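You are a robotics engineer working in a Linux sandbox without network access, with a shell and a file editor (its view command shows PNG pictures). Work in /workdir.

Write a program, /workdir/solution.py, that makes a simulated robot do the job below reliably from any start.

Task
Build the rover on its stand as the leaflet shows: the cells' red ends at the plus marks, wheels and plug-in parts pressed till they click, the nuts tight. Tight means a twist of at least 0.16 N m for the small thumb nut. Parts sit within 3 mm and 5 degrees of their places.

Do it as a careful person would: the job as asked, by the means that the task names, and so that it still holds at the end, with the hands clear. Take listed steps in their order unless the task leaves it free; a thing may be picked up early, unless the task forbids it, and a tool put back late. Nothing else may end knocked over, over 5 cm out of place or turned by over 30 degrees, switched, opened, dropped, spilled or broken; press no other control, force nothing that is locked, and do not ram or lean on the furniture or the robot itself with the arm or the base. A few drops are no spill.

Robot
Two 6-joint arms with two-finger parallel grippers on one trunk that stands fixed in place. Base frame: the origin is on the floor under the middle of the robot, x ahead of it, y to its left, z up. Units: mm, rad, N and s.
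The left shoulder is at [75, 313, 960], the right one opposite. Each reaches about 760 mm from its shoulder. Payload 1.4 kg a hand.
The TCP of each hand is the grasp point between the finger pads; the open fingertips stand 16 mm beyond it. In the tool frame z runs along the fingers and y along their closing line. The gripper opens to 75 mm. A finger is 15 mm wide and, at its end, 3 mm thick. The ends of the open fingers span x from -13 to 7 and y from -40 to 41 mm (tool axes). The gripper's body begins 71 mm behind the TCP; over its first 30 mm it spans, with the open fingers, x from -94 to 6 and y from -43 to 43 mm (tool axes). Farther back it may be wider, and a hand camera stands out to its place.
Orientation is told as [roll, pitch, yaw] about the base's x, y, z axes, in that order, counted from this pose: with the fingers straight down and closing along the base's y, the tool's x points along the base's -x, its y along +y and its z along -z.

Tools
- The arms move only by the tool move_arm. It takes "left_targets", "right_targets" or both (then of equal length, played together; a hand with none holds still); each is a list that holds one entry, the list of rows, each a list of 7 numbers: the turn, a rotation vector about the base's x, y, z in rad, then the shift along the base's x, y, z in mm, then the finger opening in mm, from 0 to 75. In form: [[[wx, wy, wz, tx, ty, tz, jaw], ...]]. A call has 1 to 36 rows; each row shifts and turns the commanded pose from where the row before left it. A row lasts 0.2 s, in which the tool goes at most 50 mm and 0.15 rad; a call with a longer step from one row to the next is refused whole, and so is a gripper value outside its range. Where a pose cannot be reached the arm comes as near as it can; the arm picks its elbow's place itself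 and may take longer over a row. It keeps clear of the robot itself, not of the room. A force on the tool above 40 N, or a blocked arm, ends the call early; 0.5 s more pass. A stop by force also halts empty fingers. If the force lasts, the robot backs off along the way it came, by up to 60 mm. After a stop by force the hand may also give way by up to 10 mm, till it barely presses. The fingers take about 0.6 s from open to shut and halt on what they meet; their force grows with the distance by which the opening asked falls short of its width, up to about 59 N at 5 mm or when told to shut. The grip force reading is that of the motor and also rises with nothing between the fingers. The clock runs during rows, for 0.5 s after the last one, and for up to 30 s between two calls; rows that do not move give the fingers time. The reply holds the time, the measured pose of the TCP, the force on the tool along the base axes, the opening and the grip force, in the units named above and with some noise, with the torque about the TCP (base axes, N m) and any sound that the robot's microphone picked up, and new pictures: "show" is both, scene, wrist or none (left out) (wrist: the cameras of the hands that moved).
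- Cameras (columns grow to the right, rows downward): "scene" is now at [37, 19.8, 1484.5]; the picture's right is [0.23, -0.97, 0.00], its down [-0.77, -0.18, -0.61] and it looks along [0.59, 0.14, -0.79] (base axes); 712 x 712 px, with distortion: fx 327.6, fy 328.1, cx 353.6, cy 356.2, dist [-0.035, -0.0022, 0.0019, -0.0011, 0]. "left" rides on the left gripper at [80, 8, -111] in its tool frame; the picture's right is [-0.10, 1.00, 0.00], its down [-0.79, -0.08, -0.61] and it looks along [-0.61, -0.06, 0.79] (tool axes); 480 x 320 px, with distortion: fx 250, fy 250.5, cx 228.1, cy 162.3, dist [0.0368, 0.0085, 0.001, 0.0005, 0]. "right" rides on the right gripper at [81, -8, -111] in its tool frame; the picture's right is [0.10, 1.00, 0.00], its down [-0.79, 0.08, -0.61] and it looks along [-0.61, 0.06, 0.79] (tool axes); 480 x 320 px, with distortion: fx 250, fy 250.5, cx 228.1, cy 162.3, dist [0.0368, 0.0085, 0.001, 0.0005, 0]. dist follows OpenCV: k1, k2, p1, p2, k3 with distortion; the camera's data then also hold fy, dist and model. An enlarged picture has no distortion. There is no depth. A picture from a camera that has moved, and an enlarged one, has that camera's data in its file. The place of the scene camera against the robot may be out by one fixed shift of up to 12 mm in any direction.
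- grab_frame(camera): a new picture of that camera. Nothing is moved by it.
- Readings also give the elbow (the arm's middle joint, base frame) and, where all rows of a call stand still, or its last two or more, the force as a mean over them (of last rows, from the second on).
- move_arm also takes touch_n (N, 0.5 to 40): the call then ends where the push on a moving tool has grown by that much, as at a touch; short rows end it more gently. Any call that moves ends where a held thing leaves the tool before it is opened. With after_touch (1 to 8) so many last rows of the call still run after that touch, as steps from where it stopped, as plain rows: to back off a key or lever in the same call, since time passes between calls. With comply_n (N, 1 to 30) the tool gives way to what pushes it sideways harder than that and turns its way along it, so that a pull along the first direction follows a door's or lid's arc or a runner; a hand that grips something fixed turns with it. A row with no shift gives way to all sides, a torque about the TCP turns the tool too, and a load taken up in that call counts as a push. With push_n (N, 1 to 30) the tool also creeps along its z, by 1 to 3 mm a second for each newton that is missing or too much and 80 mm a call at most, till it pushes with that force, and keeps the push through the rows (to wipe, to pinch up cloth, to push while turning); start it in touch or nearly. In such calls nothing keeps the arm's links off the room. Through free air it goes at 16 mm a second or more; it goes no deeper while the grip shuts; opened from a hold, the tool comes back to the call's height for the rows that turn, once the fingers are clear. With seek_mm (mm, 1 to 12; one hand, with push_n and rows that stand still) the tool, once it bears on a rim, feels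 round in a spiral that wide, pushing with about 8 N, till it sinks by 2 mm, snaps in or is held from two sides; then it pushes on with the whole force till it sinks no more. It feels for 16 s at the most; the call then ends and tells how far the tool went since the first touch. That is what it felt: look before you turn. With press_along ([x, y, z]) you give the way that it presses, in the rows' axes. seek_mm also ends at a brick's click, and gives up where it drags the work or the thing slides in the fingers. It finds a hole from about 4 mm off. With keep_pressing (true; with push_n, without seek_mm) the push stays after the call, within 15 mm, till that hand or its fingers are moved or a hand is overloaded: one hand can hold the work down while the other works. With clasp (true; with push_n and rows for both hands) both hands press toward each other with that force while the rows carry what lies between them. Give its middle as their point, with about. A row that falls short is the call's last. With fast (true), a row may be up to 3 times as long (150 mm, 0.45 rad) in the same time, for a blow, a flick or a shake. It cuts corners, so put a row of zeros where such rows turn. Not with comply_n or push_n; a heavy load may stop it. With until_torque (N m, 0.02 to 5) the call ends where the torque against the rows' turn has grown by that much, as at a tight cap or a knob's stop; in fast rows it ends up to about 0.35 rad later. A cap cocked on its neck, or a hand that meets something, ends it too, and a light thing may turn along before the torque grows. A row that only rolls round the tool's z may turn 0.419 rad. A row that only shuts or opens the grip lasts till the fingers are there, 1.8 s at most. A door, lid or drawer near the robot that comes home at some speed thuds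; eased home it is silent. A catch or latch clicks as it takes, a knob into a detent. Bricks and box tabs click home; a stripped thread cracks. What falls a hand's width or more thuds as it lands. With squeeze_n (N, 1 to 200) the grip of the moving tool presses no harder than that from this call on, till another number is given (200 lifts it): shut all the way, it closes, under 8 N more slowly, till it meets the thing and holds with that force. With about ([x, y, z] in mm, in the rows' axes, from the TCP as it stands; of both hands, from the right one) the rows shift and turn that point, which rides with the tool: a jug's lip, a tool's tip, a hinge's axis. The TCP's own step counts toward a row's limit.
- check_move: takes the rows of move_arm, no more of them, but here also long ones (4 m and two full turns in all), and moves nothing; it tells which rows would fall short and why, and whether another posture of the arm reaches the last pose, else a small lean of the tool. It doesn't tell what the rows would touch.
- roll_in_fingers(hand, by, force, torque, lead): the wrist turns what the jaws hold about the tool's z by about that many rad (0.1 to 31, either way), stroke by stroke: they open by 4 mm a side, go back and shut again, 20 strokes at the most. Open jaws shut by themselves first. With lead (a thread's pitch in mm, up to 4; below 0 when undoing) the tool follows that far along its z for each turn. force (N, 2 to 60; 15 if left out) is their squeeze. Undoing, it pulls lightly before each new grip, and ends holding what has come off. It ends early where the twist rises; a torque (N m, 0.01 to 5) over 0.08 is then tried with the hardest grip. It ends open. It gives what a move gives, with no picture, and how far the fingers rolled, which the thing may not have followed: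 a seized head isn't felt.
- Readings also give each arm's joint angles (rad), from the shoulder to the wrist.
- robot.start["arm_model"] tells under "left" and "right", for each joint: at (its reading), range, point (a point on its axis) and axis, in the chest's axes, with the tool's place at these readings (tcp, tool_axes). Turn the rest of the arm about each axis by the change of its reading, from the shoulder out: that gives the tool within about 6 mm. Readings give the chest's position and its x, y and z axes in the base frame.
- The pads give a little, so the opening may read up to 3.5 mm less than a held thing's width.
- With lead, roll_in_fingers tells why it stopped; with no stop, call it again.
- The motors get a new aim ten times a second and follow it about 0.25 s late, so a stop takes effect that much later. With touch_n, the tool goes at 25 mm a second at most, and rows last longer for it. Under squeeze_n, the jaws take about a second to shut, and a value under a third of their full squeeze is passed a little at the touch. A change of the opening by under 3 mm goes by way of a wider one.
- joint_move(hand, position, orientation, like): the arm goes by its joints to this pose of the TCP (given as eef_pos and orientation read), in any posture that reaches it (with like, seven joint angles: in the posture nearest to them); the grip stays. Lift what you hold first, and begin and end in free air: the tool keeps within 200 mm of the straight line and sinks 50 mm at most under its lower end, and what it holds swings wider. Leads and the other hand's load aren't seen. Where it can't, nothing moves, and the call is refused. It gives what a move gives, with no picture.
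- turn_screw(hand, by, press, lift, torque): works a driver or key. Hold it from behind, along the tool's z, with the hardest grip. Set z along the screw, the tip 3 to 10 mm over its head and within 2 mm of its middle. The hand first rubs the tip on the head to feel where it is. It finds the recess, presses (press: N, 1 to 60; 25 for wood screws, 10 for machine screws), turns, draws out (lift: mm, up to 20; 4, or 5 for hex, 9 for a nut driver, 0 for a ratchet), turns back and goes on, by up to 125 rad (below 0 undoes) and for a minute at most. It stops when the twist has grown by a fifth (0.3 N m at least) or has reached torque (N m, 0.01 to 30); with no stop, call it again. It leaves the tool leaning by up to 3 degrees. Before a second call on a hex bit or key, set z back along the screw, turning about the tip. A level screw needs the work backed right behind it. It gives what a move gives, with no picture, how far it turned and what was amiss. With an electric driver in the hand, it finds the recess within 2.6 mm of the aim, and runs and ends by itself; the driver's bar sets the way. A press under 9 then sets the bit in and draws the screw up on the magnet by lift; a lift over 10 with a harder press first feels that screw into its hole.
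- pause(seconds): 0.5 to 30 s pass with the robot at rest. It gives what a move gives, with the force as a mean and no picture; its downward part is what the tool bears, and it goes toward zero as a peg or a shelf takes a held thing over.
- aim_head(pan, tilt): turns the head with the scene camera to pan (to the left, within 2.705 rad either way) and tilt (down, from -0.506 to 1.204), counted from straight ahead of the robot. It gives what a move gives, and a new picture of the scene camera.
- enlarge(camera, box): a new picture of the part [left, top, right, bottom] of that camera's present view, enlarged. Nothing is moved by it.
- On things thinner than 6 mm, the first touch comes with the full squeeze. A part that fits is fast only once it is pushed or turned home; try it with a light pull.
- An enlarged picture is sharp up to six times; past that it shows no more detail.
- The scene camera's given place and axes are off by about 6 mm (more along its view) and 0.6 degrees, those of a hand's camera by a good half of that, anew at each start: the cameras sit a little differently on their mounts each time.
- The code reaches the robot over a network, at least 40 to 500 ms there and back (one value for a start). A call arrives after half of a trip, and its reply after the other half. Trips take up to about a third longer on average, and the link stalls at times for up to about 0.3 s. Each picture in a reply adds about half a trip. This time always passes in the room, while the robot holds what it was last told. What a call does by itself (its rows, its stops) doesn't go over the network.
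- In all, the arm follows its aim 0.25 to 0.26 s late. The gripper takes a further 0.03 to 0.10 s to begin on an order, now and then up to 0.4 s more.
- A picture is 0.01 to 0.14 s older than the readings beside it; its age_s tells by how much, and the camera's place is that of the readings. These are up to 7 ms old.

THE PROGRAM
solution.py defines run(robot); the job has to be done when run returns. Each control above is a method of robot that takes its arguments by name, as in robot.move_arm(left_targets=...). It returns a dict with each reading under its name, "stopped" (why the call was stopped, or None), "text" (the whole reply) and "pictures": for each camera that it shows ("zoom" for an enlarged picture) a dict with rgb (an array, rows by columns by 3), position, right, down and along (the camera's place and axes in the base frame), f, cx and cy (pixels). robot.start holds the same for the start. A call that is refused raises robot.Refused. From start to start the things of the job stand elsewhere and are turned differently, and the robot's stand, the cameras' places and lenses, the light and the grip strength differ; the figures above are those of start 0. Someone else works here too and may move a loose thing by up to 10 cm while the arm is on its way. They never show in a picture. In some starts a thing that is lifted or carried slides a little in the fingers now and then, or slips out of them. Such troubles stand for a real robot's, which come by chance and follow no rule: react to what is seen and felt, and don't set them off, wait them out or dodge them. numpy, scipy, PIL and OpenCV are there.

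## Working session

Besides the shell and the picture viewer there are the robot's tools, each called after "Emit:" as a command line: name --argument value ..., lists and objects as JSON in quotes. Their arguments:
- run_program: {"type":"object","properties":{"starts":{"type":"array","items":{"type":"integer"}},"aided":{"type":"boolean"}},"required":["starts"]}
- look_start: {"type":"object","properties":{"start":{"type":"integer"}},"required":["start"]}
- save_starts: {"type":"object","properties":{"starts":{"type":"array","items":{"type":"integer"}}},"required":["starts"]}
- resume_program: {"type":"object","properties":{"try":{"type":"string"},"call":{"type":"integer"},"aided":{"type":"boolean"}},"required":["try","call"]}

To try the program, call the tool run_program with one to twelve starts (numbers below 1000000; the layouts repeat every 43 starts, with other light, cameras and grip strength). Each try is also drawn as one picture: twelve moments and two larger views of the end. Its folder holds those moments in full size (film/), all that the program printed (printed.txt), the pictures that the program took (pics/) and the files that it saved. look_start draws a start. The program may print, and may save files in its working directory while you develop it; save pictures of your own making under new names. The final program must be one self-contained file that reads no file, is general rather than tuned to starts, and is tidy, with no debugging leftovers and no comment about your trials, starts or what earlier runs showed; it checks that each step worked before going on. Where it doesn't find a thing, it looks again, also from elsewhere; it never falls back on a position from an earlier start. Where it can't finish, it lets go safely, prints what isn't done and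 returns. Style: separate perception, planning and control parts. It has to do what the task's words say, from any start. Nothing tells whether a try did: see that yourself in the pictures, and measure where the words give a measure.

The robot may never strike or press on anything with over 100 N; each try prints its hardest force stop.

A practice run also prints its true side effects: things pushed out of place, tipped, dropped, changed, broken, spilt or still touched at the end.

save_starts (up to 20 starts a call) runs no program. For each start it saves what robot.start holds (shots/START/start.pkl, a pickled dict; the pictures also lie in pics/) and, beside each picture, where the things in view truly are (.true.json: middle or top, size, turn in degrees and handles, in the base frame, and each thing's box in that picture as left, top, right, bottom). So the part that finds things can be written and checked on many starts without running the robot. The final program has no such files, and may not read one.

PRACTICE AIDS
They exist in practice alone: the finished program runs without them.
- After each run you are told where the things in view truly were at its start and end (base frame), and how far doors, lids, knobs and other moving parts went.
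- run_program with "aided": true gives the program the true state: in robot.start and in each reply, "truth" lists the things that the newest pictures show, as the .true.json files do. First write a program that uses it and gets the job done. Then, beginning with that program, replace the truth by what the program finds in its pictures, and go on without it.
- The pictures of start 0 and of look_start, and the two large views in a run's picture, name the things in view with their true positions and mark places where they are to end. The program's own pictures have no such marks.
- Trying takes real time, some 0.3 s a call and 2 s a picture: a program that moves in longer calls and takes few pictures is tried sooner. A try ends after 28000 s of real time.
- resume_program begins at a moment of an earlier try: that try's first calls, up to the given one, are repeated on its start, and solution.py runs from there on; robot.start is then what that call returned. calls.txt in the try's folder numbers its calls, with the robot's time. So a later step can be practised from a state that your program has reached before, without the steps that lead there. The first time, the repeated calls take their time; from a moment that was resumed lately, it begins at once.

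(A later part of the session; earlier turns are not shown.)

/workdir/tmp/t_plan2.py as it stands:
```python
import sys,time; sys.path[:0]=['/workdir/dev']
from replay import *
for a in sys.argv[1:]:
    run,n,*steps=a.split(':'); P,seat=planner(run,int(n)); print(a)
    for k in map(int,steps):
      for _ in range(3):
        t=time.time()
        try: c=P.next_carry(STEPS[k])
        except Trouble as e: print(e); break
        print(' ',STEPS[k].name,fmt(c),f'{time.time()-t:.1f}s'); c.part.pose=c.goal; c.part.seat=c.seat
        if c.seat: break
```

```bash
cd /workdir; cat src/e_arm.py src/f_eyes.py
```

```text
from d_bench import *


# ======================================================================
# The arms: kinematics, and what the hand cameras teach about their errors
# ======================================================================

class Linkage:
    """The six joints of one arm, as its motors reckon them."""

    SHOULDER, UPPER_ARM, FOREARM, WRIST, TOOL = 20.0, 264.0, (-60.0, 0, 245.0), 74.0, (44.0, 0, 166.3)

    def __init__(self, start, name):
        model = start["arm_model"][name]
        self.sign = 1 if name == "right" else -1
        self.ranges = np.array([r for r in model["range"] if r[1] > r[0]])
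        self.base = np.array(start["chest position"]) + [*model["point"][0][:2], 0]

    def chain(self, q):
        """The tool's pose, and a point on each joint's axis with that axis."""
        place, R, points, axes = self.base, np.eye(3), [], []
        for angle, axis, link in zip(q, (self.sign * Z, Y, Y, Y, self.sign * X, Y),
                                     (self.SHOULDER * X, self.UPPER_ARM * Z, self.FOREARM, self.WRIST * Z, 0 * Z, 0 * Z)):
            points.append(place)
            axes.append(R @ axis)
            R = R @ (rot_x if axis[0] else rot_y if axis[1] else rot_z)(angle * axis.sum())
            place = place + R @ link
        R = R @ rot_x(-self.sign * np.pi / 2)
        return pose(place + R @ self.TOOL, R), np.array(points), np.array(axes)

    def tool(self, q):
        return self.chain(q)[0]

    def joints(self, T):
        """The joint angles for one pose or an array of them; a pose out of reach gives a straight elbow."""
        s, R = self.sign, T[..., :3, :3]
        x, y, z = np.moveaxis(T[..., :3, 3] - R @ self.TOOL - self.base, -1, 0)
        swing = np.arctan2(y, x)
        M = R @ rot_x(s * np.pi / 2)
        c, n = np.cos(swing)[..., None], np.sin(swing)[..., None]
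        outward, sideways = c * M[..., 0, :] + n * M[..., 1, :], c * M[..., 1, :] - n * M[..., 0, :]
        slope = np.arctan2(s * outward[..., 1], s * M[..., 2, 1]) % (2 * np.pi)
        out, up = np.hypot(x, y) - self.SHOULDER - self.WRIST * np.sin(slope), z - self.WRIST * np.cos(slope)
        a, b = self.UPPER_ARM, length(self.FOREARM)
        bend = np.arccos(np.clip((out ** 2 + up ** 2 - a * a - b * b) / (2 * a * b), -1, 1))
        lift = np.arctan2(out, up) - np.arctan2(b * np.sin(bend), a + b * np.cos(bend))
        elbow = bend + self.straight_elbow()
        return np.stack([s * swing, lift, elbow, slope - lift - elbow, np.arccos(np.clip(sideways[..., 1], -1, 1)),
                         np.arctan2(s * sideways[..., 0], -s * sideways[..., 2])], axis=-1)

    def straight_elbow(self):
        return np.arctan2(-self.FOREARM[0], self.FOREARM[2])


class Calibration:
    """A Kalman filter for where the tool truly is on the bench, given the motors' angles.

    Its state: joint offsets, the joints' sag per N m, the base's turn and shift, and a local turn and
    shift of the tool, which fades as the tool moves on.
    """

    OFFSET, SAG, BASE, LOCAL = (slice(k, k + 6) for k in (0, 6, 12, 18))
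    DEVIATION = np.r_[np.radians([0.8, 0.8, 0.8, 2.5, 2.5, 2.8, 0.2, 0.2, 0.2, 1, 1, 1, 0.7, 0.7, 0.7]), 10, 10, 12,
                      np.radians([0.25] * 3), [1.2] * 3]
    MASSES = np.array([0, 0.8, 0.6, 0.4, 0.4, 1.0])

    def __init__(self, linkage):
        self.linkage, self.last = linkage, None
        self.state, self.doubt = np.zeros(24), np.diag(self.DEVIATION ** 2)

    def loads(self, q):
        """The torque of the arm's weight about each joint."""
        T, points, axes = self.linkage.chain(q)
        middles = (points + np.vstack([points[1:], T[:3, 3]])) / 2
        return np.array([np.cross(self.MASSES[j:] @ (middles[j:] - points[j]), -9.81e-3 * Z) @ axes[j] for j in range(6)])

    def bent(self, q):
        return self.state[self.OFFSET] + self.state[self.SAG] * self.loads(q)

    def base(self):
        return nudged(pose(self.linkage.base), self.state[self.BASE]) @ pose(-self.linkage.base)

    def tool(self, q):
        return nudged(self.base() @ self.linkage.tool(q + self.bent(q)), self.state[self.LOCAL])

    def joints(self, T):
        """The motor angles that bring the tool to one pose, or to each of an array of poses."""
        T = np.array(T)
        T[..., :3, :3] = turn(-self.state[self.LOCAL][:3]) @ T[..., :3, :3]
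        T[..., :3, 3] -= self.state[self.LOCAL][3:]
        q = self.linkage.joints(inverse(self.base()) @ T)
        if q.ndim == 1:
            return q - self.bent(q - self.bent(q))
        return q - self.bent(np.array([0, 0.6, 1.2, 1.1, 1.57, 0]))

    def arrive(self, q):
        """Let the local error fade by the way that the tool has come."""
        T = self.linkage.tool(q)
        if self.last is not None:
            step = difference(T, self.last)
            fade = np.ones(24)
            fade[self.LOCAL] = np.exp(-(length(step[3:]) + 200 * length(step[:3]) + 8) / 200)
            self.state = self.state * fade
            self.doubt = self.doubt * np.outer(fade, fade) + np.diag((1 - fade ** 2) * self.DEVIATION ** 2)
        self.last = T

    def loosen(self, times):
        """Allow for a local error some times larger than is usual."""
        self.doubt = self.doubt + np.diag(np.r_[np.zeros(18), times * self.DEVIATION[self.LOCAL]] ** 2)

    def effects(self, q, place):
        """How each number of the state turns and shifts a frame that the tool carries at a place."""
        T, points, axes = self.linkage.chain(q + self.bent(q))
        base = self.base()
        points, axes = apply(base, points), axes @ base[:3, :3].T
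        joints = np.c_[axes, np.cross(axes, place - points)].T
        rigid = [np.block([[np.eye(3), np.zeros((3, 3))], [np.cross(np.eye(3), place - about).T, np.eye(3)]])
                 for about in (points[0], apply(base, T[:3, 3]))]
        return np.hstack([joints, joints * self.loads(q), *rigid])

    def spread(self, q, place):
        effects = self.effects(q, place)
        return effects @ self.doubt @ effects.T

    def learn(self, q, mount, seen, doubt):
        """Take in where a fit, begun from this filter's own guess, has found the camera."""
        before, prior = self.state.copy(), self.doubt
        for _ in range(3):
            camera = self.tool(q) @ mount
            effects = self.effects(q, camera[:3, 3])
            expected = effects @ prior @ effects.T
            gain = prior @ effects.T @ np.linalg.inv(expected)
            self.state = before + gain @ (difference(seen, camera) + effects @ (self.state - before))
        gained = np.linalg.inv(doubt) - np.linalg.inv(expected) + np.diag([1e2] * 3 + [1e-3] * 3)
        noise = 3 * np.linalg.inv(gained) + spread(0.1, 0.3)
        self.doubt = prior - prior @ effects.T @ np.linalg.inv(expected + noise) @ effects @ prior


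# ======================================================================
# Control: moving an arm against the friction in its joints
# ======================================================================

class Slip(Exception):
    """A part has slipped in the fingers or out of them."""


class Arm:
    """One arm with its gripper. Poses are true poses of the tool on the bench.

    load is the part that it holds, and hold that part's pose in the tool frame. Friction lets each joint trail
    its aim by up to a play; aim is reckoned from the rows sent and drawn toward what the readings tell.
    shunned lists tool poses that have not worked, each with a cost.
    """

    PLAY = np.array([2.6, 7.5, 3.0, 3.2, 3.4, 2.7]) / 1000
    STIFFNESS = np.array([80, 80, 80, 10, 10, 10]) * 1000.0
    LONGEST_CALL = 36

    def __init__(self, robot, name):
        self.robot, self.name = robot, name
        self.linkage = Linkage(robot.start, name)
        self.calibration = Calibration(self.linkage)
        self.load = self.hold = self.held_width = self.halt = None
        self.jaw, self.sounds, self.shunned = WIDEST_JAW, [], []
        self.read(robot.start)
        self.aim = self.target = self.q
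        self.unsure = 3.0
        self.mount = inverse(self.linkage.tool(self.q)) @ View(robot.start["pictures"][name]).reported

    def read(self, reply):
        self.sounds += re.findall(r"\w+", " ".join(re.findall(r"heard:(.*)", reply["text"])))
        if self.name + "_eef_pos" in reply:
            axes = Rotation.from_euler("xyz", reply[self.name + "_orientation"]).as_matrix() @ np.diag([-1.0, 1, -1])
            self.q = self.linkage.joints(pose(reply[self.name + "_eef_pos"], axes))
            self.width = reply[self.name + "_gripper_width"]

    @property
    def pose(self):
        return self.calibration.tool(self.q)

    def stops(self):
        """The least and the greatest motor angles; a joint's offset brings one of its stops nearer."""
        offsets = self.calibration.state[Calibration.OFFSET]
        return self.linkage.ranges[:, 0] - np.minimum(offsets, 0), self.linkage.ranges[:, 1] - np.maximum(offsets, 0)

    def within_reach(self, q):
        low, high = self.stops()
        low[2] = self.linkage.straight_elbow() + 0.14
        return np.clip(q, low + 0.012, high - 0.012)

    def margin(self, q):
        """How far, in rad, a posture keeps from the joints' stops and, in like measure, from singular postures."""
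        low, high = self.stops()
        spare = (Linkage.UPPER_ARM + length(Linkage.FOREARM)) * (1 - np.cos((q[..., 2] - self.linkage.straight_elbow()) / 2))
        return np.min([np.minimum(q - low, high - q).min(axis=-1), spare / 130, (np.sin(q[..., 4]) - 0.35) / 2], axis=0)

    def levers(self, q, point, way):
        """The torque in each joint, in N mm, for each newton that the hand exerts at a point."""
        return way @ self.calibration.effects(q, point)[3:, :6]

    def bearing(self, tool, point, force):
        """The aim with which the arm, if it is held up at a tool pose, exerts a force at a point and nothing else."""
        q = self.calibration.joints(tool)
        return q + self.levers(q, point, force) / self.STIFFNESS

    def softness(self, point, way):
        """By how many millimetres the hand gives at a point for each newton."""
        return np.sum(self.levers(self.q, point, way) ** 2 / self.STIFFNESS)

    def send(self, rows, **options):
        """Play some rows; tell whether they ran to their end, and else note why not in halt."""
        for k in range(0, len(rows), self.LONGEST_CALL):
            call = [[float(v) for v in (*row, self.jaw)] for row in rows[k:k + self.LONGEST_CALL]]
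            reply = self.robot.move_arm(**{self.name + "_targets": [call]}, show="none", **options)
            self.read(reply)
            self.halt = reply["stopped"] or ("the pose is out of reach" if "out of reach" in reply["text"] else None)
            if self.halt:
                self.aim, self.unsure = self.q, 3.0
            if self.load is not None and self.width < self.held_width - 5:
                self.aim, self.unsure = self.q, 3.0
                raise Slip(f"the {self.load.kind.name} has slipped")
            if self.halt:
                return False
        return True

    def follow(self, path, pause=0, rest=0, free=True, **options):
        """Lead the joints through a path, each one's aim ahead of it by its play, with still rows before and after."""
        path, rows = np.array([self.q, *map(self.within_reach, path)]), []
        leads = self.PLAY * np.tanh((path - path[np.maximum(np.arange(len(path)) - 4, 0)]) / 0.002)
        last, self.target = self.linkage.tool(self.aim), path[-1]
        for q in (path + leads)[1:]:
            aim = self.linkage.tool(q)
            step = difference(aim, last)
            n = int(max(length(step[:3]) / 0.147, length(step[3:]) / 48)) + 1
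            rows += [step / n] * n
            last, self.aim = aim, q
        if not self.send([np.zeros(6)] * pause + rows + [np.zeros(6)] * rest, **options):
            return False
        self.unsure += 0.1 + 4 * length(self.q - path[0])
        if free:
            self.take_stock()
        return True

    def take_stock(self):
        """In free air, the way by which the arm has missed its target tells how its aim lies."""
        self.aim = self.aim + (self.q - self.target) * self.unsure / (1 + self.unsure)
        self.unsure /= 1 + self.unsure

    def move(self, path, **options):
        """Follow a path that has to run to its end."""
        if not self.follow(path, **options):
            raise Trouble(f"the {self.name} arm was stopped: {self.halt}")

    def line(self, goal, pace, start=None):
        """Joint angles along the straight way to a pose, pace mm apart."""
        start = self.pose if start is None else start
        step = difference(goal, start)
        n = int(max(length(step[3:]), 150 * length(step[:3])) / pace) + 1
        return [self.calibration.joints(nudged(start, step * k / n)) for k in range(1, n + 1)]

    def sweep(self, goal, start=None):
        """Joint angles evenly spaced from one posture to another."""
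        start = self.q if start is None else start
        n = int(np.max(np.abs(goal - start) * [13, 13, 9, 7, 7, 7])) + 1
        return list(np.linspace(start, goal, n + 1)[1:])

    def go(self, goal, pace, **options):
        self.move(self.line(goal, pace), **options)

    def settle(self, goal, way, within, tries=4):
        """Bring the tool near a pose in free air; a miss along one way counts for less."""
        for _ in range(tries):
            miss = difference(goal, self.pose)
            if length(miss[3:] - 0.6 * way * (way @ miss[3:])) < within and length(miss[:3]) < 0.012:
                return
            self.go(goal, 5)

    def grip(self, opening, squeeze=200, rest=0):
        self.jaw = float(np.clip(opening, 0, WIDEST_JAW))
        self.send([np.zeros(6)] * (1 + rest), squeeze_n=squeeze)

    def can_reach(self, tools):
        """Ask the robot whether its own body lets the tool pass through some poses."""
        postures = [self.q] + [self.within_reach(self.calibration.joints(T)) for T in tools]
        path = [self.linkage.tool(q) for q in [*np.linspace(*postures[:2], 10), *postures[2:]]]
        rows = [[float(v) for v in (*difference(b, a), self.jaw)] for a, b in zip(path, path[1:])]
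        text = self.robot.check_move(**{self.name + "_targets": [rows]})["text"]
        short = re.search(r"fall short: rows? ([\d, ]+)", text)
        return short is None or max(map(int, re.findall(r"\d+", short.group(1)))) < 9
from e_arm import *


# ======================================================================
# Perception: looking with the hands' cameras
# ======================================================================

def spun_like(kind, at, like):
    """The pose of a part, spun about its axis if it is round, so that it comes nearest to another pose."""
    if kind.axis is None:
        return at
    tilt = Rotation.align_vectors([at[:3, :3] @ kind.axis], [like[:3, :3] @ kind.axis])[0].as_matrix()
    return pose(at[:3, 3], tilt @ like[:3, :3])


def turned_like(kind, at, like):
    """Of the poses in which a part fills the same space, the one that is nearest to another pose."""
    return min((spun_like(kind, at @ pose(axes=twin), like) for twin in kind.twins), key=lambda T: length(difference(T, like)[:3]))


def is_near(at, goal, way, degrees):
    miss = difference(at, goal)
    return length(miss[3:]) < way and length(miss[:3]) < np.radians(degrees)


def hand_bodies(arm, frame, riding, weight=0):
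    """The fingers and the palm; frame is the tool's pose."""
    return [Body(FINGERS[s], frame @ pose((0, s * arm.width / 2, 0)), riding=riding, weight=weight)
            for s in (1, -1)] + [Body(PALM, frame, riding=riding, weight=0)]


class Sight:
    """What a hand's camera shows now, with an enlargement round one part. It also teaches the arm where it is."""

    def __init__(self, arm, bench, part, loosenings):
        self.arm, self.bench, self.part = arm, bench, part
        if arm.load is not None:
            arm.load.pose = arm.pose @ arm.hold
        self.views = [self.picture(arm.robot.grab_frame(camera=arm.name), arm.name)]
        if part is not None:
            self.enlarge(part)
        arm.calibration.arrive(arm.q)
        self.hand = hand_bodies(arm, inverse(arm.mount), True)
        self.sure = self.place_camera(loosenings)
        self.camera = arm.pose @ arm.mount

    def picture(self, reply, name):
        self.arm.read(reply)
        return View(reply["pictures"][name])

    def enlarge(self, part):
        seen = apply(inverse(self.arm.pose @ self.arm.mount) @ part.pose, part.shape.points)
        pixels, size = self.views[0].pixels(seen), self.views[0].size
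        span = size * np.clip(np.max((np.ptp(pixels, axis=0) + 50) / size), 0.33, 0.6)
        corner = np.clip((pixels.min(axis=0) + pixels.max(axis=0) - span) / 2, 0, size - span)
        reply = self.arm.robot.enlarge(camera=self.arm.name, box=[int(v) for v in (*corner, *(corner + span))])
        self.views[1:] = [self.picture(reply, "zoom")]

    def place_camera(self, loosenings):
        """Fit the camera to the known things, within ever wider bounds; tell whether they bear it out."""
        arm, bench = self.arm, self.bench
        guess, doubt = arm.pose @ arm.mount, arm.calibration.doubt
        bodies = [Body(b.shape, b.pose, weight=b.weight) for b in bench.fixtures()] + self.hand
        bodies += [Body(p.shape, p.pose, weight=0 if p is self.part or p.rough else 0.5) for p in bench.parts if p is not arm.load]
        if arm.load is not None:
            bodies.append(Body(arm.load.shape, inverse(arm.mount) @ arm.hold, riding=True, weight=0))
        for times in loosenings:
            arm.calibration.loosen(times)
            expected = arm.calibration.spread(arm.q, guess[:3, 3])
            reach = 1.8 * self.views[0].f * np.sqrt(np.trace(expected[:3, :3]) + np.trace(expected[3:, 3:]) / 200 ** 2)
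            coarse = Fit(self.views[:1], guess, expected, bodies)
            coarse.slide(np.clip(reach, 10, 50)).refine((24, 16, 16, 12, 6) if reach > 50 else (16, 12, 6) if reach > 16 else (8, 4))
            fit = Fit(self.views, guess, expected, bodies)
            fit.eye.pose = coarse.camera
            fit.refine((5, 3, 2))
            if fit.eye.support > 0.45 + 0.01 * times and fit.eye.count > 40 + 15 * times:
                note("  look", arm.name[0], difference(fit.camera, guess), fit.eye.support, fit.eye.count, times or "")
                arm.calibration.learn(arm.q, arm.mount, fit.camera, fit.eye.doubt)
                return True
        note("  look FAILED", arm.name[0], difference(fit.camera, guess), fit.eye.support, fit.eye.count)
        arm.calibration.doubt = doubt
        return False

    def fit(self, at, freedom, reaches=(8, 4)):
        """The part's body, fitted from a pose within some freedom."""
        kind = self.part.kind
        body = Body(kind.shape, at, freedom)
        bodies = [body] + hiding(self.bench.bodies([self.part]), apply(at, kind.middle), 120) + self.hand
        fit = Fit(self.views, self.camera, None, bodies)
        Fit(self.views[:1], self.camera, None, bodies).refine(reaches)
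        fit.refine((6, 4, 3, 2))
        body.pose = spun_like(kind, body.pose, at)
        return body

    def search(self):
        """A search in this view, for which the part in question is not on the bench."""
        bench = copy.copy(self.bench)
        bench.parts = [p for p in bench.parts if p is not self.part]
        return Search(self.views[0], self.camera, bench, self.hand)


class Eyes:
    """Keeps the bench, the held parts and the arms' calibrations up to date."""

    BACKDROP = Shape([box(-3000, 3000, -3000, 3000, 1000, 1001, (125, 120, 100), plain=True, shiny=True)])

    def __init__(self, robot):
        self.survey = Survey(robot)
        self.bench, view = self.survey.run()
        Search(view, self.survey.camera, self.bench).complete()

    def review(self, **options):
        """Go over the bench again with the head's camera."""
        view = self.survey.again(self.bench)
        Search(view, self.survey.camera, self.bench).complete(**options)

    def look(self, arm, part=None):
        """A sight; if the camera cannot be placed in it, a second one for which the arm has been given time to come to rest."""
        sight = Sight(arm, self.bench, part, (0, 5))
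        if sight.sure:
            return sight
        arm.read(arm.robot.pause(seconds=1))
        return Sight(arm, self.bench, part, (0, 12))

    def scan(self, arm):
        """Look with a hand's camera for the parts that the bench lacks."""
        sight = self.look(arm)
        if sight.sure:
            Search(sight.views[0], sight.camera, self.bench, sight.hand).complete()

    def find_mount(self, arm, doubt):
        """Tell from the fingers where the camera sits on the hand; returns the doubt that is left."""
        view = View(arm.robot.grab_frame(camera=arm.name)["pictures"][arm.name])
        bodies = hand_bodies(arm, np.eye(4), False, 1) + [Body(self.BACKDROP, arm.mount, weight=0)]
        fit = Fit([view], arm.mount, doubt, bodies).refine((20, 12, 6, 3))
        if fit.eye.support < 0.5:
            return doubt
        arm.mount = fit.camera
        return 2 * fit.eye.doubt

    def locate(self, arm, part):
        """Note how a loose part lies, searching round its last place if need be."""
        sight = self.look(arm, part)
        readings = [(sight.fit(part.pose, part.freedom), part.level)]
        if part.rough or readings[0][0].support < 0.6:
            others = sight.search().candidates(part.kind, lambda place: length((place - part.middle)[:2]) < 140)[:5]
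            if others and length(others[0].middle - part.middle) > 12:
                sight.enlarge(others[0])
            readings += [(sight.fit(p.pose, p.freedom), p.level) for p in others]
        body, level = max(readings, key=lambda r: r[0].support + 0.06 * r[1] + 0.03 * (r is readings[0]))
        note("locate", part.kind.name, difference(body.pose, part.pose), level, [round(r[0].support, 2) for r in readings], body.count)
        if body.support < (0.5 if part.rough and part.merit < 1.3 else 0.3):
            if body.count < 25 and not part.rough:
                arm.shunned.append((arm.pose, 2.0))
                part.rough = True
                raise Trouble(f"the {part.kind.name} is hidden from the {arm.name} hand's camera")
            self.bench.lose(part)
            raise Trouble(f"the {part.kind.name} is not where it was")
        part.pose, part.level, part.rough, part.merit = turned_like(part.kind, body.pose, part.pose), level, False, 0.0

    def see_grasped(self, arm, part):
        """Note how a part sits in the fingers that have just shut on it."""
        freedom = spread((1.5, 1.5, 2), (1.5, 1.5, 0.4)) if part.level else spread(4, 1.5)
        body = self.look(arm, part).fit(part.pose, freedom)
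        note("grasped", difference(body.pose, part.pose), body.support, body.count)
        if body.support > 0.3:
            part.pose = body.pose
        arm.load, arm.hold, arm.held_width = part, inverse(arm.pose) @ part.pose, arm.width

    def see_load(self, arm):
        """Note where the hand and its load are, which may have slid or swung between the pads; tell whether both are made out."""
        sight = self.look(arm, arm.load)
        if not sight.sure:
            return False
        at = arm.pose @ arm.hold
        body = sight.fit(at, spread(0.6, 0.35))
        change = difference(body.pose, at)
        moved = length(change[3:]) > 0.7 or length(change[:3]) > 0.025
        if moved or body.support < 0.6:
            pinch, freedom = apply(arm.pose, PINCH_POINT), spread((1.5, 8, 1.5), (3, 0.4, 3), arm.pose)
            swings = [pose(pinch, turn(arm.pose[:3, 1] * a)) @ pose(-pinch) for a in (0, -0.25, 0.25)[:1 if body.support > 0.6 else 3]]
            slid = max((sight.fit(swing @ at, freedom, (16, 8, 4)) for swing in swings), key=lambda b: b.support)
            note("  slid?", change, body.support, difference(slid.pose, at), slid.support)
            if slid.support > body.support + (-0.02 if moved else 0.08):
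                body = slid
        note("hold", difference(inverse(arm.pose) @ body.pose, arm.hold), body.support, body.count)
        if body.support < 0.3 and body.count > 30:
            return False
        arm.load.pose, arm.hold = body.pose, inverse(arm.pose) @ body.pose
        return True

    def see_left(self, arm, part):
        """Tell whether a part lies where the hand has left it."""
        body = self.look(arm, part).fit(part.pose, spread(1.5, (1, 1, 0.5)))
        note("left", difference(body.pose, part.pose), body.support, body.count)
        return body.support > 0.35 and is_near(body.pose, part.pose, 2.8, 4.5)

    def see_nut(self, arm, nut):
        """Note how high a nut stands on its post; tell whether it may be there."""
        body = self.look(arm, nut).fit(nut.pose, spread((1, 1, 0), (0.3, 0.3, 1.5)))
        note("nut", difference(body.pose, self.bench.chassis.pose @ nut.seat.pose)[3:], body.support)
        if body.support > 0.4:
            nut.pose = shifted(nut.pose, Z * (body.pose - nut.pose)[2, 3])
        return body.support > 0.25 or body.count < 30
```

```bash
cd /workdir; cat src/d_bench.py
```

```text
from c_vision import *


# ======================================================================
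# Perception: what lies where on the bench
# ======================================================================

class Trouble(Exception):
    """A step did not work."""


class Part(Body):
    """A part of the kit.

    seat is set once it is mounted. A level part rests flat on one surface; a rough one has only been made out from afar,
    the more surely the higher its merit.
    """

    def __init__(self, kind, at, level=True, rough=False, merit=0.0):
        super().__init__(kind.shape, at)
        self.kind, self.seat, self.level, self.rough, self.merit = kind, None, level, rough, merit

    @property
    def freedom(self):
        return spread((1, 1, 4), (3, 3, 0.7)) if self.level else spread(6, 3)

    @property
    def middle(self):
        return apply(self.pose, self.kind.middle)


def tint(rgb):
    """Hue and saturation as log ratios, and the log of the brightness."""
    logs = np.log(np.asarray(rgb, np.float32) + 12)
    level = logs.mean(axis=-1)
    return logs - level[..., None], level


@functools.cache
def resting_turns(kind):
    """The turns in which a part can rest on a level surface, without repeats."""
    hulls = [ConvexHull(s.points) for s in kind.shape.solids]
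    weight = np.average([h.points.mean(axis=0) for h in hulls], axis=0, weights=[h.volume for h in hulls])
    points = kind.shape.points - weight
    downs = []
    for down in sorted(ConvexHull(points).equations[:, :3], key=lambda n: 0.01 * n[2] - abs(n[2])):
        level = Rotation.align_vectors([-Z], [down])[0].as_matrix()
        tipped = unit(np.array([(0.16 * np.cos(a), 0.16 * np.sin(a), -1) for a in np.arange(8) * np.pi / 4])) @ level
        if (points @ tipped.T).max(axis=0).min() < (points @ down).max() - 0.05:
            continue
        same = [t @ down for t in kind.twins]
        if not any(length(d - s) < 0.2 if kind.axis is None else abs((d - s) @ kind.axis) < 0.1
                   for d, _ in downs for s in same):
            downs.append((down, level))
    return [level for _, level in downs]


class Bench:
    """The known things, in a frame near the robot's base frame in which the mat is level."""

    def __init__(self, chassis):
        self.chassis = Body(CHASSIS, chassis)
        self.level = chassis[2, 3] - CHASSIS_HEIGHT
        self.mat = Body(Shape([box(-900, 900, -1200, 1200, -5, 0, MAT, plain=True)]),
                        pose((*chassis[:2, 3], self.level)), weight=0)
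        self.plate = Body(PLATE, np.eye(4), weight=0)
        self.trays, self.obstacles, self.parts, self.refuted = [], [], [], []
        self.front = chassis[0, 3] - 110

    def fixtures(self):
        return [self.mat, self.plate, self.chassis] + self.trays

    def bodies(self, without=()):
        return [b for b in self.fixtures() + self.parts if b not in without]

    def loose(self, kind):
        return [p for p in self.parts if p.kind is kind and p.seat is None]

    def mounted(self, seat):
        return next((p for p in self.parts if p.seat is seat), None)

    def lose(self, part):
        self.parts.remove(part)
        if part.rough:
            self.refuted.append(part)

    def lacking(self):
        kinds = [seat.kind for seat in STEPS]
        for part in self.parts:
            kinds.remove(part.kind)
        return kinds

    def boards(self):
        """The things whose first solid is a board on which parts may lie, the highest first."""
        return [p for p in self.parts if p.kind is DECK] + [self.chassis] + self.trays

    def overlap(self, points):
        """How deep some points reach into a board."""
        planes = [b.shape.planes[:b.shape.face_ranges[0][1]] @ inverse(b.pose) for b in self.boards()]
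        return max(0.0, *(-(points @ p[:, :3].T + p[:, 3]).max(axis=1).min() for p in planes))

    def floors(self, place, reach):
        """The heights of the surfaces that lie within reach of a place."""
        levels, covered = [], False
        for body in self.boards():
            corners = body.shape.solids[0].points
            local = apply(inverse(body.pose), place)[:2]
            outside = np.max([corners.min(axis=0)[:2] - local, local - corners.max(axis=0)[:2]])
            if outside < reach and not covered:
                levels.append(body.pose[2, 3] + corners[:, 2].max())
            covered |= outside < -reach
        return levels + [self.level] * (not covered)

    def top_view(self, view, camera, height, half=(300, 700), cell=2.0):
        """The picture laid flat on a level plane round the chassis, and the place of each of its cells."""
        x, y = np.meshgrid(np.arange(-half[0], half[0], cell), np.arange(-half[1], half[1], cell), indexing="ij")
        places = np.stack([x + self.chassis.pose[0, 3], y + self.chassis.pose[1, 3], np.full(x.shape, height)], axis=-1)
        pixels = view.pixels(apply(inverse(camera), places))
        return view.colours(pixels, 1.2) * view.holds(pixels)[..., None], places


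class Survey:
    """Finds the chassis, the trays, the nested parts and the big obstacles with the head's camera."""

    AIMS = [(0, 1.0), (0, 0.75), (0.6, 0.9), (-0.6, 0.9), (0, 1.2)]
    AREA = np.array([(x, y, z) for x in (-230, 230) for y in (-480, 510) for z in (-35, 10)])
    TILE = 142

    def __init__(self, robot):
        self.robot = robot
        self.wide = self.camera = None

    def enlarged(self, points):
        """A sharp view of the region round some points."""
        pixels = np.clip(self.wide.pixels(apply(inverse(self.camera), points)), 0, self.wide.size)
        low, high = pixels.min(axis=0), pixels.max(axis=0)
        counts = np.maximum(np.ceil((high - low) / (self.TILE - 8)), 1).astype(int)
        pictures = []
        for tile in np.ndindex(*counts):
            middle = low + (high - low) * (np.array(tile) + 0.5) / counts
            corner = np.clip(middle - self.TILE / 2, 0, self.wide.size - self.TILE).astype(int)
            reply = self.robot.enlarge(camera="scene", box=[*corner.tolist(), *(corner + self.TILE).tolist()])
            pictures.append(reply["pictures"]["zoom"])
        return View.joined(pictures, self.wide)

    def whole(self, bench):
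        return self.enlarged(self.AREA + bench.chassis.pose[:3, 3])

    def run(self):
        """Returns the bench and the view in which it was found."""
        for pan, tilt in self.AIMS:
            self.wide = View(self.robot.aim_head(pan=pan, tilt=tilt)["pictures"]["scene"])
            for guess in self.red_plates():
                self.camera = self.wide.reported
                view = self.enlarged(self.AREA + guess)
                bench = self.find_chassis(view, guess)
                if bench:
                    self.find_trays(view, bench)
                    self.find_obstacles(bench)
                    return bench, view
        raise Trouble("the chassis is nowhere to be seen")

    def again(self, bench):
        """A new view of the bench, from which the loose parts that have gone are struck off."""
        view = self.whole(bench)
        self.camera = Fit([view], self.camera, spread(0.1, 1), bench.fixtures()).refine((6, 3, 2)).camera
        bench.parts = [p for p in bench.parts if p.seat or still_there(view, self.camera, bench, p).support > 0.3]
        return view

    def red_plates(self):
        """The places of the largest red patches, taken to be as large as the chassis."""
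        r, g, b = np.moveaxis(self.wide.image.astype(float), 2, 0)
        red = ((r > 2.3 * g) & (r > 2.0 * b) & (g < 1.5 * b) & (r > 50)).astype(np.uint8)
        patches = [cv2.convexHull(c) for c in cv2.findContours(red, cv2.RETR_EXTERNAL, cv2.CHAIN_APPROX_SIMPLE)[0]]
        plate = ConvexHull(CHASSIS.solids[0].points[:, :2]).volume
        for patch in sorted(patches, key=cv2.contourArea, reverse=True)[:2]:
            rays = self.wide.rays(patch[:, 0]) @ self.wide.reported[:3, :3].T
            if cv2.contourArea(patch) > 500 and rays[:, 2].max() < -0.2:
                flat = rays / -rays[:, 2:]
                drop = np.sqrt(plate / ConvexHull(flat[:, :2]).volume)
                yield self.wide.reported[:3, 3] + drop * (flat.min(axis=0) + flat.max(axis=0)) / 2

    def find_chassis(self, view, guess):
        for yaw in np.radians([0, 10, -10, 20, -20]):
            bench = Bench(pose(guess, rot_z(yaw)))
            chassis = Body(CHASSIS, bench.chassis.pose, spread((0, 0, 6), 30))
            fit = Fit([view], self.wide.reported, spread((0.6, 0.6, 0), 0), [chassis, bench.mat])
            fit.slide(40, chassis).refine((24, 16, 12, 6, 3, 2))
            if chassis.support > 0.5:
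                self.camera = fit.camera
                return Bench(chassis.pose)
        return None

    def find_trays(self, view, bench):
        colours, places = bench.top_view(view, self.camera, bench.level + BOARD_HEIGHT)
        wooden = (np.linalg.norm(tint(colours)[0] - tint(WOOD)[0], axis=2) < 0.25) & (colours[..., 0] > 45)
        wooden = np.float32(wooden & (places[..., 0] > PLATE_FRONT + 25))
        cell, across = places[1, 0, 0] - places[0, 0, 0], places[..., 1] - bench.chassis.pose[1, 3]
        for tray in TRAYS:
            x0, x1, y0, y1 = tray.bounds
            size = np.array([y1 - y0, x1 - x0]) / cell
            inner, outer = (cv2.boxFilter(wooden, -1, tuple((size + rim).astype(int)), normalize=False,
                                          borderType=cv2.BORDER_CONSTANT) for rim in (0, 16))
            score = (2 * inner - outer) * (np.abs(across * tray.side - 230) < 150)
            middle = places[np.unravel_index(score.argmax(), score.shape)]
            tries = []
            for yaw in heading(bench.chassis.pose) + np.radians([0, 3, -3, 7, -7]):
                at = pose(middle, rot_z(yaw)) @ pose((-(x0 + x1) / 2, -(y0 + y1) / 2, 0))
                board = Body(tray.shape, at, spread((0, 0, 4), (10, 10, 0)))
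                nested = [Body(kind.shape, at @ nest, leader=board) for kind, nest in tray.nests]
                fit = Fit([view], self.camera, spread(0.1, 1.5), [board, *nested, *bench.fixtures()])
                fit.slide(20, board).refine((16, 12, 6, 3, 2))
                tries.append((np.median([b.support for b in [board] + nested]), board.pose, fit.camera))
                if tries[-1][0] > 0.6:
                    break
            support, at, camera = max(tries, key=lambda t: t[0])
            if support > 0.35:
                self.camera = camera
                bench.trays.append(Body(tray.shape, at))
                bench.parts += [Part(kind, at @ nest) for kind, nest in tray.nests]
        fits = [still_there(view, self.camera, bench, p) for p in bench.parts]
        bench.parts = [Part(p.kind, fit.pose) for p, fit in zip(bench.parts, fits) if fit.support > 0.45]

    def find_obstacles(self, bench):
        """Wall off the leaflet behind the chassis and the orange cloth beside the trays."""
        colours, places = bench.top_view(self.wide, self.camera, bench.level, (450, 900))
        if bench.trays:
            wood = np.vstack([apply(b.pose, b.shape.solids[0].points[4:] * 0.8) for b in bench.trays])
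            colours = colours * WOOD / np.median(self.wide.colours(self.wide.pixels(apply(inverse(self.camera), wood))[None], 1.2)[0], axis=0)
        hue, level = tint(colours)
        x0, y0 = bench.chassis.pose[:2, 3]
        green = (np.linalg.norm(hue - tint(MAT)[0], axis=2) < 0.2) & (np.abs(places[..., 1] - y0) < 400)
        bench.front = np.min(places[green.sum(axis=1) > 50, 0, 0], initial=bench.front)
        pale = (np.linalg.norm(hue, axis=2) < 0.17) & (level > tint(WOOD)[1] - 0.3)
        for tray in bench.trays:
            corners, local = tray.shape.solids[0].points[:, :2], apply(inverse(tray.pose), places)[..., :2]
            pale &= np.any((local < corners.min(axis=0) - 25) | (local > corners.max(axis=0) + 25), axis=2)
        pale = cv2.morphologyEx(np.uint8(pale & (places[..., 0] > x0 + 110)), cv2.MORPH_OPEN, np.ones((5, 21)))
        solids = []
        for y in np.arange(y0 - 360, y0 + 360, 30):
            strip = places[(pale > 0) & (np.abs(places[..., 1] - y - 15) < 15)]
            if len(strip):
                solids.append(box(strip[:, 0].min() - 5, x0 + 600, y, y + 30, bench.level, bench.level + 300, WHITE))
        cloth = np.uint8(np.linalg.norm(hue - tint(ORANGE)[0], axis=2) < 0.3)
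        cloth = cv2.morphologyEx(cloth, cv2.MORPH_OPEN, np.ones((17, 17)))
        for patch in cv2.findContours(cloth, cv2.RETR_EXTERNAL, cv2.CHAIN_APPROX_SIMPLE)[0]:
            corners = cv2.approxPolyDP(cv2.convexHull(patch), 2, True)[:, 0]
            solids.append(prism(places[corners[:, 1], corners[:, 0], :2], bench.level, bench.level + 55, ORANGE))
        bench.obstacles = [Body(Shape([s]), np.eye(4), weight=0) for s in solids]


def still_there(view, camera, bench, part):
    """A part fitted where it was last seen."""
    body = Body(part.shape, part.pose, spread((0.5, 0.5, 3), (2, 2, 0.2)))
    Fit([view], camera, None, [body] + hiding(bench.bodies([part]), part.middle, 150)).refine((6, 3, 2))
    return body


def hiding(bodies, place, reach):
    """Copies of the bodies near a place that only hide things."""
    return [Body(b.shape, b.pose, riding=b.riding, weight=0) for b in bodies
            if b.riding or not isinstance(b, Part) or length(b.middle - place) < reach + b.kind.radius]


def resemblance(hue, level, colour, darker=0.3):
    """From 0 to 1: how like a colour each pixel is; shade may make it darker."""
    wanted_hue, wanted_level = tint(colour)
    off_hue = np.sum((hue - wanted_hue) ** 2, axis=-1) / (0.13 + 0.17 * np.linalg.norm(wanted_hue, axis=-1)) ** 2
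    off_level = np.maximum(np.maximum(level - wanted_level - 0.3, wanted_level - darker - level), 0) / 0.25
    return np.exp(-(off_hue + off_level ** 2) / 2)


class Search:
    """Looks in one view for parts that lie anywhere on the bench, whichever way up."""

    def __init__(self, view, camera, bench, hand=()):
        self.view, self.camera, self.bench, self.hand = view, camera, bench, list(hand)
        self.shrink = max(1.0, view.f / (camera[2, 3] - bench.level) * 0.8)
        small = cv2.resize(view.image, None, fx=1 / self.shrink, fy=1 / self.shrink, interpolation=cv2.INTER_AREA)
        self.size = np.array(small.shape[1::-1])
        expected, known = self.painted()
        small = small / self.light(small, expected, known)
        self.hue, self.level = tint(small)
        green = np.linalg.norm(self.hue - tint(MAT)[0], axis=2) < 0.25
        mat = resemblance(self.hue, self.level, np.median(small[green], axis=0) if green.sum() > 2000 else MAT, 0.8)
        wood = resemblance(self.hue, self.level, WOOD, 0.8) ** 2
        on_mat = cv2.morphologyEx(np.uint8(mat > 0.6), cv2.MORPH_OPEN, np.ones((7, 7))) | np.all(expected == WOOD, axis=2)
        inside = np.zeros(known.shape, np.uint8)
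        if on_mat.any():
            cv2.fillConvexPoly(inside, cv2.convexHull(cv2.findNonZero(on_mat)), 1)
        things = resemblance(self.hue, self.level, expected, 0.8) * np.any(expected != MAT, axis=2) * np.any(expected != WOOD, axis=2)
        self.explained = np.max([mat, wood, cv2.dilate(np.float32(things), np.ones((3, 3))), known, 1 - inside], axis=0)

    def painted(self):
        """A rough picture of the known things, and the pixels of which nothing can be expected."""
        expected, known = np.full((*self.size[::-1], 3), MAT, np.uint8), np.zeros(self.size[::-1], np.uint8)
        for body in self.bench.bodies([self.bench.mat]) + self.bench.obstacles + self.hand:
            for solid in body.shape.solids:
                points = apply(body.seen_from(self.camera), solid.points)
                if points[:, 2].min() > 5:
                    outline = cv2.convexHull(np.int32(np.round(self.view.pixels(points) / self.shrink)))
                    if solid.shiny or not body.weight or isinstance(body, Part):
                        cv2.fillConvexPoly(known, outline, 1)
                    elif not solid.plain:
                        cv2.fillConvexPoly(expected, outline, solid.colour)
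        return expected, cv2.dilate(known, np.ones((5, 5)))

    @staticmethod
    def light(small, expected, known):
        """The picture's brightness and cast, from the trays or else the mat."""
        for colour in (WOOD, MAT):
            seen = small[np.all(expected == colour, axis=2) & (known == 0)]
            seen = seen[np.linalg.norm(tint(seen)[0] - tint(colour)[0], axis=1) < 0.35]
            if len(seen) > 2000:
                return np.maximum(np.median(seen, axis=0) / colour, 0.2).astype(np.float32)
        return np.ones(3, np.float32)

    def ray(self, cell):
        return self.camera[:3, :3] @ self.view.rays((np.asarray(cell) + 0.5) * self.shrink - 0.5)

    def met(self, cell, height):
        """Where the ray through a cell of the small picture reaches a height."""
        ray = self.ray(cell)
        return self.camera[:3, 3] + ray * (height - self.camera[2, 3]) / min(ray[2], -0.05)

    def cell_of(self, points):
        return (self.view.pixels(apply(inverse(self.camera), points)) + 0.5) / self.shrink - 0.5

    def spots(self, kind):
        """Cells at which the part's colour shows and no known thing accounts for it."""
        odd = np.float32(np.maximum(resemblance(self.hue, self.level, kind.mark, 0.6) - self.explained, 0))
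        odd = cv2.morphologyEx(odd, cv2.MORPH_OPEN, np.ones((2, 2)))
        scale = self.view.f / length(self.met(self.size / 2, self.bench.level) - self.camera[:3, 3]) / self.shrink
        size = max(0.3 * kind.radius * scale, 2)
        score = cv2.GaussianBlur(odd, (0, 0), size) - cv2.GaussianBlur(odd, (0, 0), 3 * size)
        for _ in range(8):
            cell = np.unravel_index(score.argmax(), score.shape)[::-1]
            if score[cell[::-1]] < 0.03:
                return
            yield cell
            cv2.circle(score, tuple(map(int, cell)), int(3 * size), 0, -1)

    def evidence(self, kind, at, reach):
        """How much better a part explains the colours than what is known: in all, for each cell, and at which shift."""
        corners = self.cell_of(apply(at, kind.shape.points))
        low, high = np.floor(corners.min(axis=0)).astype(int), np.ceil(corners.max(axis=0)).astype(int) + 1
        if np.any(high - low > self.size) or np.any(high < 0) or np.any(low > self.size):
            return 0.0, 0.0, np.zeros(2)
        cells = np.stack(np.meshgrid(np.arange(low[0], high[0]), np.arange(low[1], high[1])), axis=-1)
        faces = first_faces(self.view, inverse(self.camera) @ at, kind.shape, (cells.reshape(-1, 2) + 0.5) * self.shrink - 0.5)
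        mirrors_floor = kind.shape.shiny & (kind.shape.planes[:, :3] @ at[2, :3] < 0.3)
        solids = np.where((faces < 0) | mirrors_floor[faces], -1, kind.shape.owner[faces]).reshape(cells.shape[:2])
        rows, columns = (np.clip(np.arange(a - reach, b + reach), 0, n - 1) for a, b, n in zip(low[::-1], high[::-1], self.size[::-1]))
        window = np.ix_(rows, columns)
        hue, level, explained = self.hue[window], self.level[window], self.explained[window]
        total = np.zeros((2 * reach + 1,) * 2, np.float32)
        for k in np.unique(solids[solids >= 0]):
            gain = resemblance(hue, level, kind.shape.solids[k].colour, 0.6) - explained
            total += cv2.matchTemplate(np.float32(gain), np.float32(solids == k), cv2.TM_CCORR)
        best = np.unravel_index(total.argmax(), total.shape)
        return total[best], total[best] / max((solids >= 0).sum(), 1), np.array(best[::-1]) - reach

    def guesses(self, kind, cell):
        """Resting poses at a spot, the likeliest first."""
        floor = self.bench.floors(self.met(cell, self.bench.level + 15), 0)[0]
        rated = []
        for rest in resting_turns(kind):
            heights = (kind.shape.points - kind.middle) @ rest[2]
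            middle = self.met(cell, floor + 0.8 * np.ptp(heights))
            middle[2] = floor - heights.min()
            reach = int((0.5 * kind.radius + 2) * self.view.f / length(middle - self.camera[:3, 3]) / self.shrink)
            upright = kind.axis is not None and abs(rest[2] @ kind.axis) > 0.99
            turned = []
            for yaw in [0] if upright else np.radians(np.arange(0, 360, 15)):
                axes = rot_z(yaw) @ rest
                total, each, shift = self.evidence(kind, pose(middle - axes @ kind.middle, axes), reach)
                at = pose(self.met(self.cell_of(middle) + shift, middle[2]) - axes @ kind.middle, axes)
                turned.append((each * max(total, 0) ** 0.5, at))
            rated += [t for k, t in enumerate(turned) if t[0] >= max(turned[k - 1][0], turned[(k + 1) % len(turned)][0])]
        rated.sort(key=lambda r: -r[0])
        return [at for score, at in rated[:8] if score > max(0.4 * rated[0][0], 1.5)]

    def settled(self, kind, at):
        """The guess fitted as lying level on each surface near it, and as leaning if things are near."""
        eye, middle = self.camera[:3, 3], apply(at, kind.middle)
        bottom = apply(at, kind.shape.points)[:, 2].min()
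        others = hiding(self.bench.bodies(), middle, 60) + self.hand
        floors = self.bench.floors(middle, kind.radius)
        crowded = len(floors) > 1 or floors[0] > self.bench.level + 1
        for floor, level in itertools.product(floors, (True, False)):
            if not level and not (len(floors) > 1 or crowded and self.hand):
                continue
            start = shifted(at, (middle - eye) * (floor - bottom) / (middle - eye)[2])
            body = Body(kind.shape, start, spread((1.5, 1.5, 10), (4, 4, 0.5)) if level else spread(10, (4, 4, 2)))
            Fit([self.view], self.camera, None, [body] + others).refine((8, 4, 3, 2))
            total, each, _ = self.evidence(kind, body.pose, 0)
            corners = apply(body.pose, kind.shape.points)
            gap = abs(corners[:, 2].min() - floor)
            if not level and gap < 4.5 and length(body.pose[2, :3] - at[2, :3]) < 0.05:
                continue
            borne = min(abs(floor - f) for f in self.bench.floors(apply(body.pose, kind.middle), 2)) < 1
            upright = (-0.25 * (not self.hand) if kind is SPACER else 0.15) * (body.pose[2, 2] > 0.9)
            merit = body.support * body.count / (body.count + 10) + each + upright - 0.03 * gap
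            merit -= 0.08 * max(self.bench.overlap(corners) - 1.5, 0)
            yield total, Part(kind, body.pose, level, True, merit - (0.06 if not level else 0 if borne else 0.3))

    def candidates(self, kind, wanted=lambda place: True):
        """The ways in which the best spot can be read as a part of this kind, the likeliest first."""
        found = [[]]
        for cell in self.spots(kind):
            if wanted(self.met(cell, self.bench.level + 15)):
                fits = [f for at in self.guesses(kind, cell) for f in self.settled(kind, at)]
                found.append([p for total, p in sorted(fits, key=lambda f: -f[1].merit * max(f[0], 0) ** 0.1) if p.merit > 0.8])
                if found[-1] and found[-1][0].merit > 1.35:
                    break
        return max(found, key=lambda parts: parts[0].merit if parts else 0)

    def complete(self, least=1.05):
        """Look for every part that the bench lacks; the big ones first, as they hide the small ones."""
        for kind in sorted(self.bench.lacking(), key=lambda k: (k is SPACER, -k.radius)):
            refuted = [p.middle for p in self.bench.refuted if p.kind is kind]
            for part in self.candidates(kind, lambda place: sum(length(place - r) < 20 for r in refuted) < 2)[:1]:
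                note("found" if part.merit > least else "doubted", kind.name, part.middle, part.pose[2, 2], part.level, part.merit)
                if part.merit > least:
                    self.bench.parts.append(part)
                    outline = cv2.convexHull(np.int32(np.round(self.cell_of(apply(part.pose, kind.shape.points)))))
                    cv2.fillConvexPoly(self.explained, outline, 1)
                    cv2.polylines(self.explained, [outline], True, 1, 3)
```

```bash
cd /workdir; cat dev/rig.py; cat dev/s.sh; for a in 20/7:331:8 20/13:407:8 20/4:87:1; do timeout 250 python3 tmp/t_plan2.py $a 2>&1 | tail -5; done
```

```text
"""Development harness: call log and data for offline overlays."""
import sys,os,pickle,time,re,builtins,traceback
from h_work import *
import h_work, f_eyes
class TimeUp(BaseException): pass
class Logged:
    limit=1e9
    def __init__(s,robot): s.r=robot; s.start=robot.start; s.Refused=robot.Refused; s.n=0; s.t=0; s.pic=3
    def __getattr__(s,name):
        f=getattr(s.r,name)
        def call(**k):
            if time.time()-T0>s.limit: raise TimeUp()
            r=f(**k); s.n+=1; s.t=r.get('t',s.t); s.pic+=len(r.get('pictures') or ())
            if name in('move_arm','pause'):
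                a='left' if 'left_targets' in k else 'right'; rows=np.array(k.get(a+'_targets',[[[0]*7]])[0])
                TRACE.write(f"{s.n} t{s.t} {a[0]} rows {len(rows)} sum {np.round(rows[:,:6].sum(0),2).tolist()} jaw {rows[-1,6]:.0f} pos {r.get(a+'_eef_pos')} ori {r.get(a+'_orientation')} F {r.get(a+'_wrist_force')} w {r.get(a+'_gripper_width')}\n"); TRACE.flush()
            known=r'^(t|stops so far|\w+ joints allow a turn.*|left_\S+|right_\S+|left_joint angles|right_joint angles|left_mean force|right_mean force|chest position|chest axes|head pan, tilt):'
            extra=[l for l in r['text'].split('\n') if l.strip() and not re.match(known,l) and 'every row is in reach' not in l] if name not in('grab_frame','enlarge','aim_head') else []
            t=' | '.join(extra).replace('the force on the tool changed by as much as was asked; the commanded pose now lies on the row\'s line, as far along as the tool got','touch').replace('; the commanded pose is now the measured one','')
            if extra or r.get('stopped'): LOG.write(f"   [{s.n} {name} {({a:b for a,b in k.items() if 'targets' not in a and a not in('show','squeeze_n')}) or ''}] {t[:400]}\n"); LOG.flush()
            return r
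        return call
def fmt(x):
    if isinstance(x,Carry):
        c=x; a,b=c.start@c.grasp,c.goal@c.grasp; d=lambda T:(int(np.degrees(np.arccos(min(1,-T[2,2])))),int(np.degrees(np.arcsin(T[2,1]))),int(np.degrees(np.arcsin(-T[2,:3]@c.arm.mount[:3,2]))),round(float(c.arm.margin(c.arm.calibration.joints(T))),2))
        return f"{c.arm.name} cost {c.cost:.1f} w{c.width:.0f} +{c.opening-c.width:.0f} +{c.release-c.width:.0f} {d(a)} {d(b)} from {c.start[:3,3].round()}"+('' if c.seat else f' -> {c.goal[:3,3].round()}')
    if isinstance(x,np.ndarray):
        if x.shape==(6,): return '<'+' '.join(f'{v:.1f}' for v in np.degrees(x[:3]))+' | '+' '.join(f'{v:.1f}' for v in x[3:])+'>'
        return '['+' '.join(f'{v:.1f}' for v in x.ravel())+']'
    if isinstance(x,list): return '['+' '.join(map(fmt,x))+']'
    return f'{x:.2f}' if isinstance(x,(float,np.floating)) else str(x)
ROBOT=None; LOG=None; T0=time.time()
def note(*a): LOG.write(f'{ROBOT.n} '+' '.join(map(fmt,a))+'\n'); LOG.flush()
def stamp(label): note('===',label,'t',int(ROBOT.t),'cpu',int(time.process_time()),'real',int(time.time()-T0))
def state(bench):
    return dict(chassis=bench.chassis.pose,front=bench.front,trays=[([t.shape for t in TRAYS].index(b.shape),b.pose) for b in bench.trays],
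                obstacles=[b.shape.solids[0].points for b in bench.obstacles],parts=[(p.kind.name,p.pose,p.seat and p.seat.name,p.level,p.rough) for p in bench.parts])
def install(robot):
    global ROBOT,LOG,TRACE
    TRACE=open('trace.txt','w')
    ROBOT=Logged(robot); LOG=open('log.txt','w'); data=open('looks.pkl','wb')
    for m in list(sys.modules.values()):
        if getattr(m,'__file__',None) and m.__file__.startswith('/workdir/src'): m.note=note; m.print=lambda *a: note('!!',*a)
    def dump(**k): pickle.dump(dict(n=ROBOT.n,pic=ROBOT.pic,**k),data); data.flush()
    place,fit,plan=Sight.place_camera,Sight.fit,Planner.next_carry
    def place_camera(self,*a):
        arm=self.arm; before=dict(guess=arm.pose@arm.mount,expected=arm.calibration.spread(arm.q,(arm.pose@arm.mount)[:3,3]))
        ok=place(self,*a)
        dump(what='look',arm=arm.name,q=arm.q,ok=ok,mount=arm.mount,width=arm.width,camera=arm.pose@arm.mount,views=len(self.views),bench=state(self.bench),
             part=self.bench.parts.index(self.part) if self.part in self.bench.parts else None,hold=arm.hold if arm.load is not None else None,**before)
        return ok
    def logged_fit(self,at,*a,**k):
        b=fit(self,at,*a,**k); dump(what='fit',start=at,pose=b.pose,support=b.support,count=b.count); return b
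    def next_carry(self,seat):
        dump(what='plan',seat=seat.name,bench=state(self.bench),arms=[(a.q,a.mount,a.calibration.state,a.shunned) for a in self.arms]); return plan(self,seat)
    Sight.place_camera,Sight.fit,Planner.next_carry=place_camera,logged_fit,next_carry
    return ROBOT
def drive(robot,steps,upto=1e9):
    robot=install(robot); robot.limit=upto
    try:
        b=Builder(robot); stamp('surveyed'); b.prepare(); stamp('prepared'); failed=0
        for k in steps:
            try: ok=b.mount(STEPS[k])
            except Exception:
                ok=False; LOG.write(traceback.format_exc()); print(traceback.format_exc()[-300:]); b.hands.recover(b.carry)
            stamp(STEPS[k].name+(' OK' if ok else ' FAILED'))
            if not ok: print('failed',STEPS[k].name); failed+=1
            if failed: break
        b.stand_clear(); stamp('end')
    except TimeUp: stamp('time up')
    except Exception: LOG.write(traceback.format_exc()); print(traceback.format_exc()[-600:])
#!/bin/bash
# s.sh run start : troubles and steps
grep -E "===|!!|FAST|levelled|Error|stopped in|pop|thud|crack" /workdir/runs/$(printf %03d $1)_start$2/log.txt | grep -v "torque grew" | sed 's/ cpu.*//' | cut -c1-${3:-130}
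20/7:331:8
  rear spacer left cost 6.2 w12 +12 +14 (37, 0, 14, 0.24) (37, 0, 14, 0.26) from [617. 243. 769.] 0.5s
20/13:407:8
  rear spacer left cost 8.9 w12 +12 +8 (45, 0, 6, 0.21) (44, 0, 7, 0.28) from [700. 205. 758.] 1.5s
20/4:87:1
no hand can get at the cell
```

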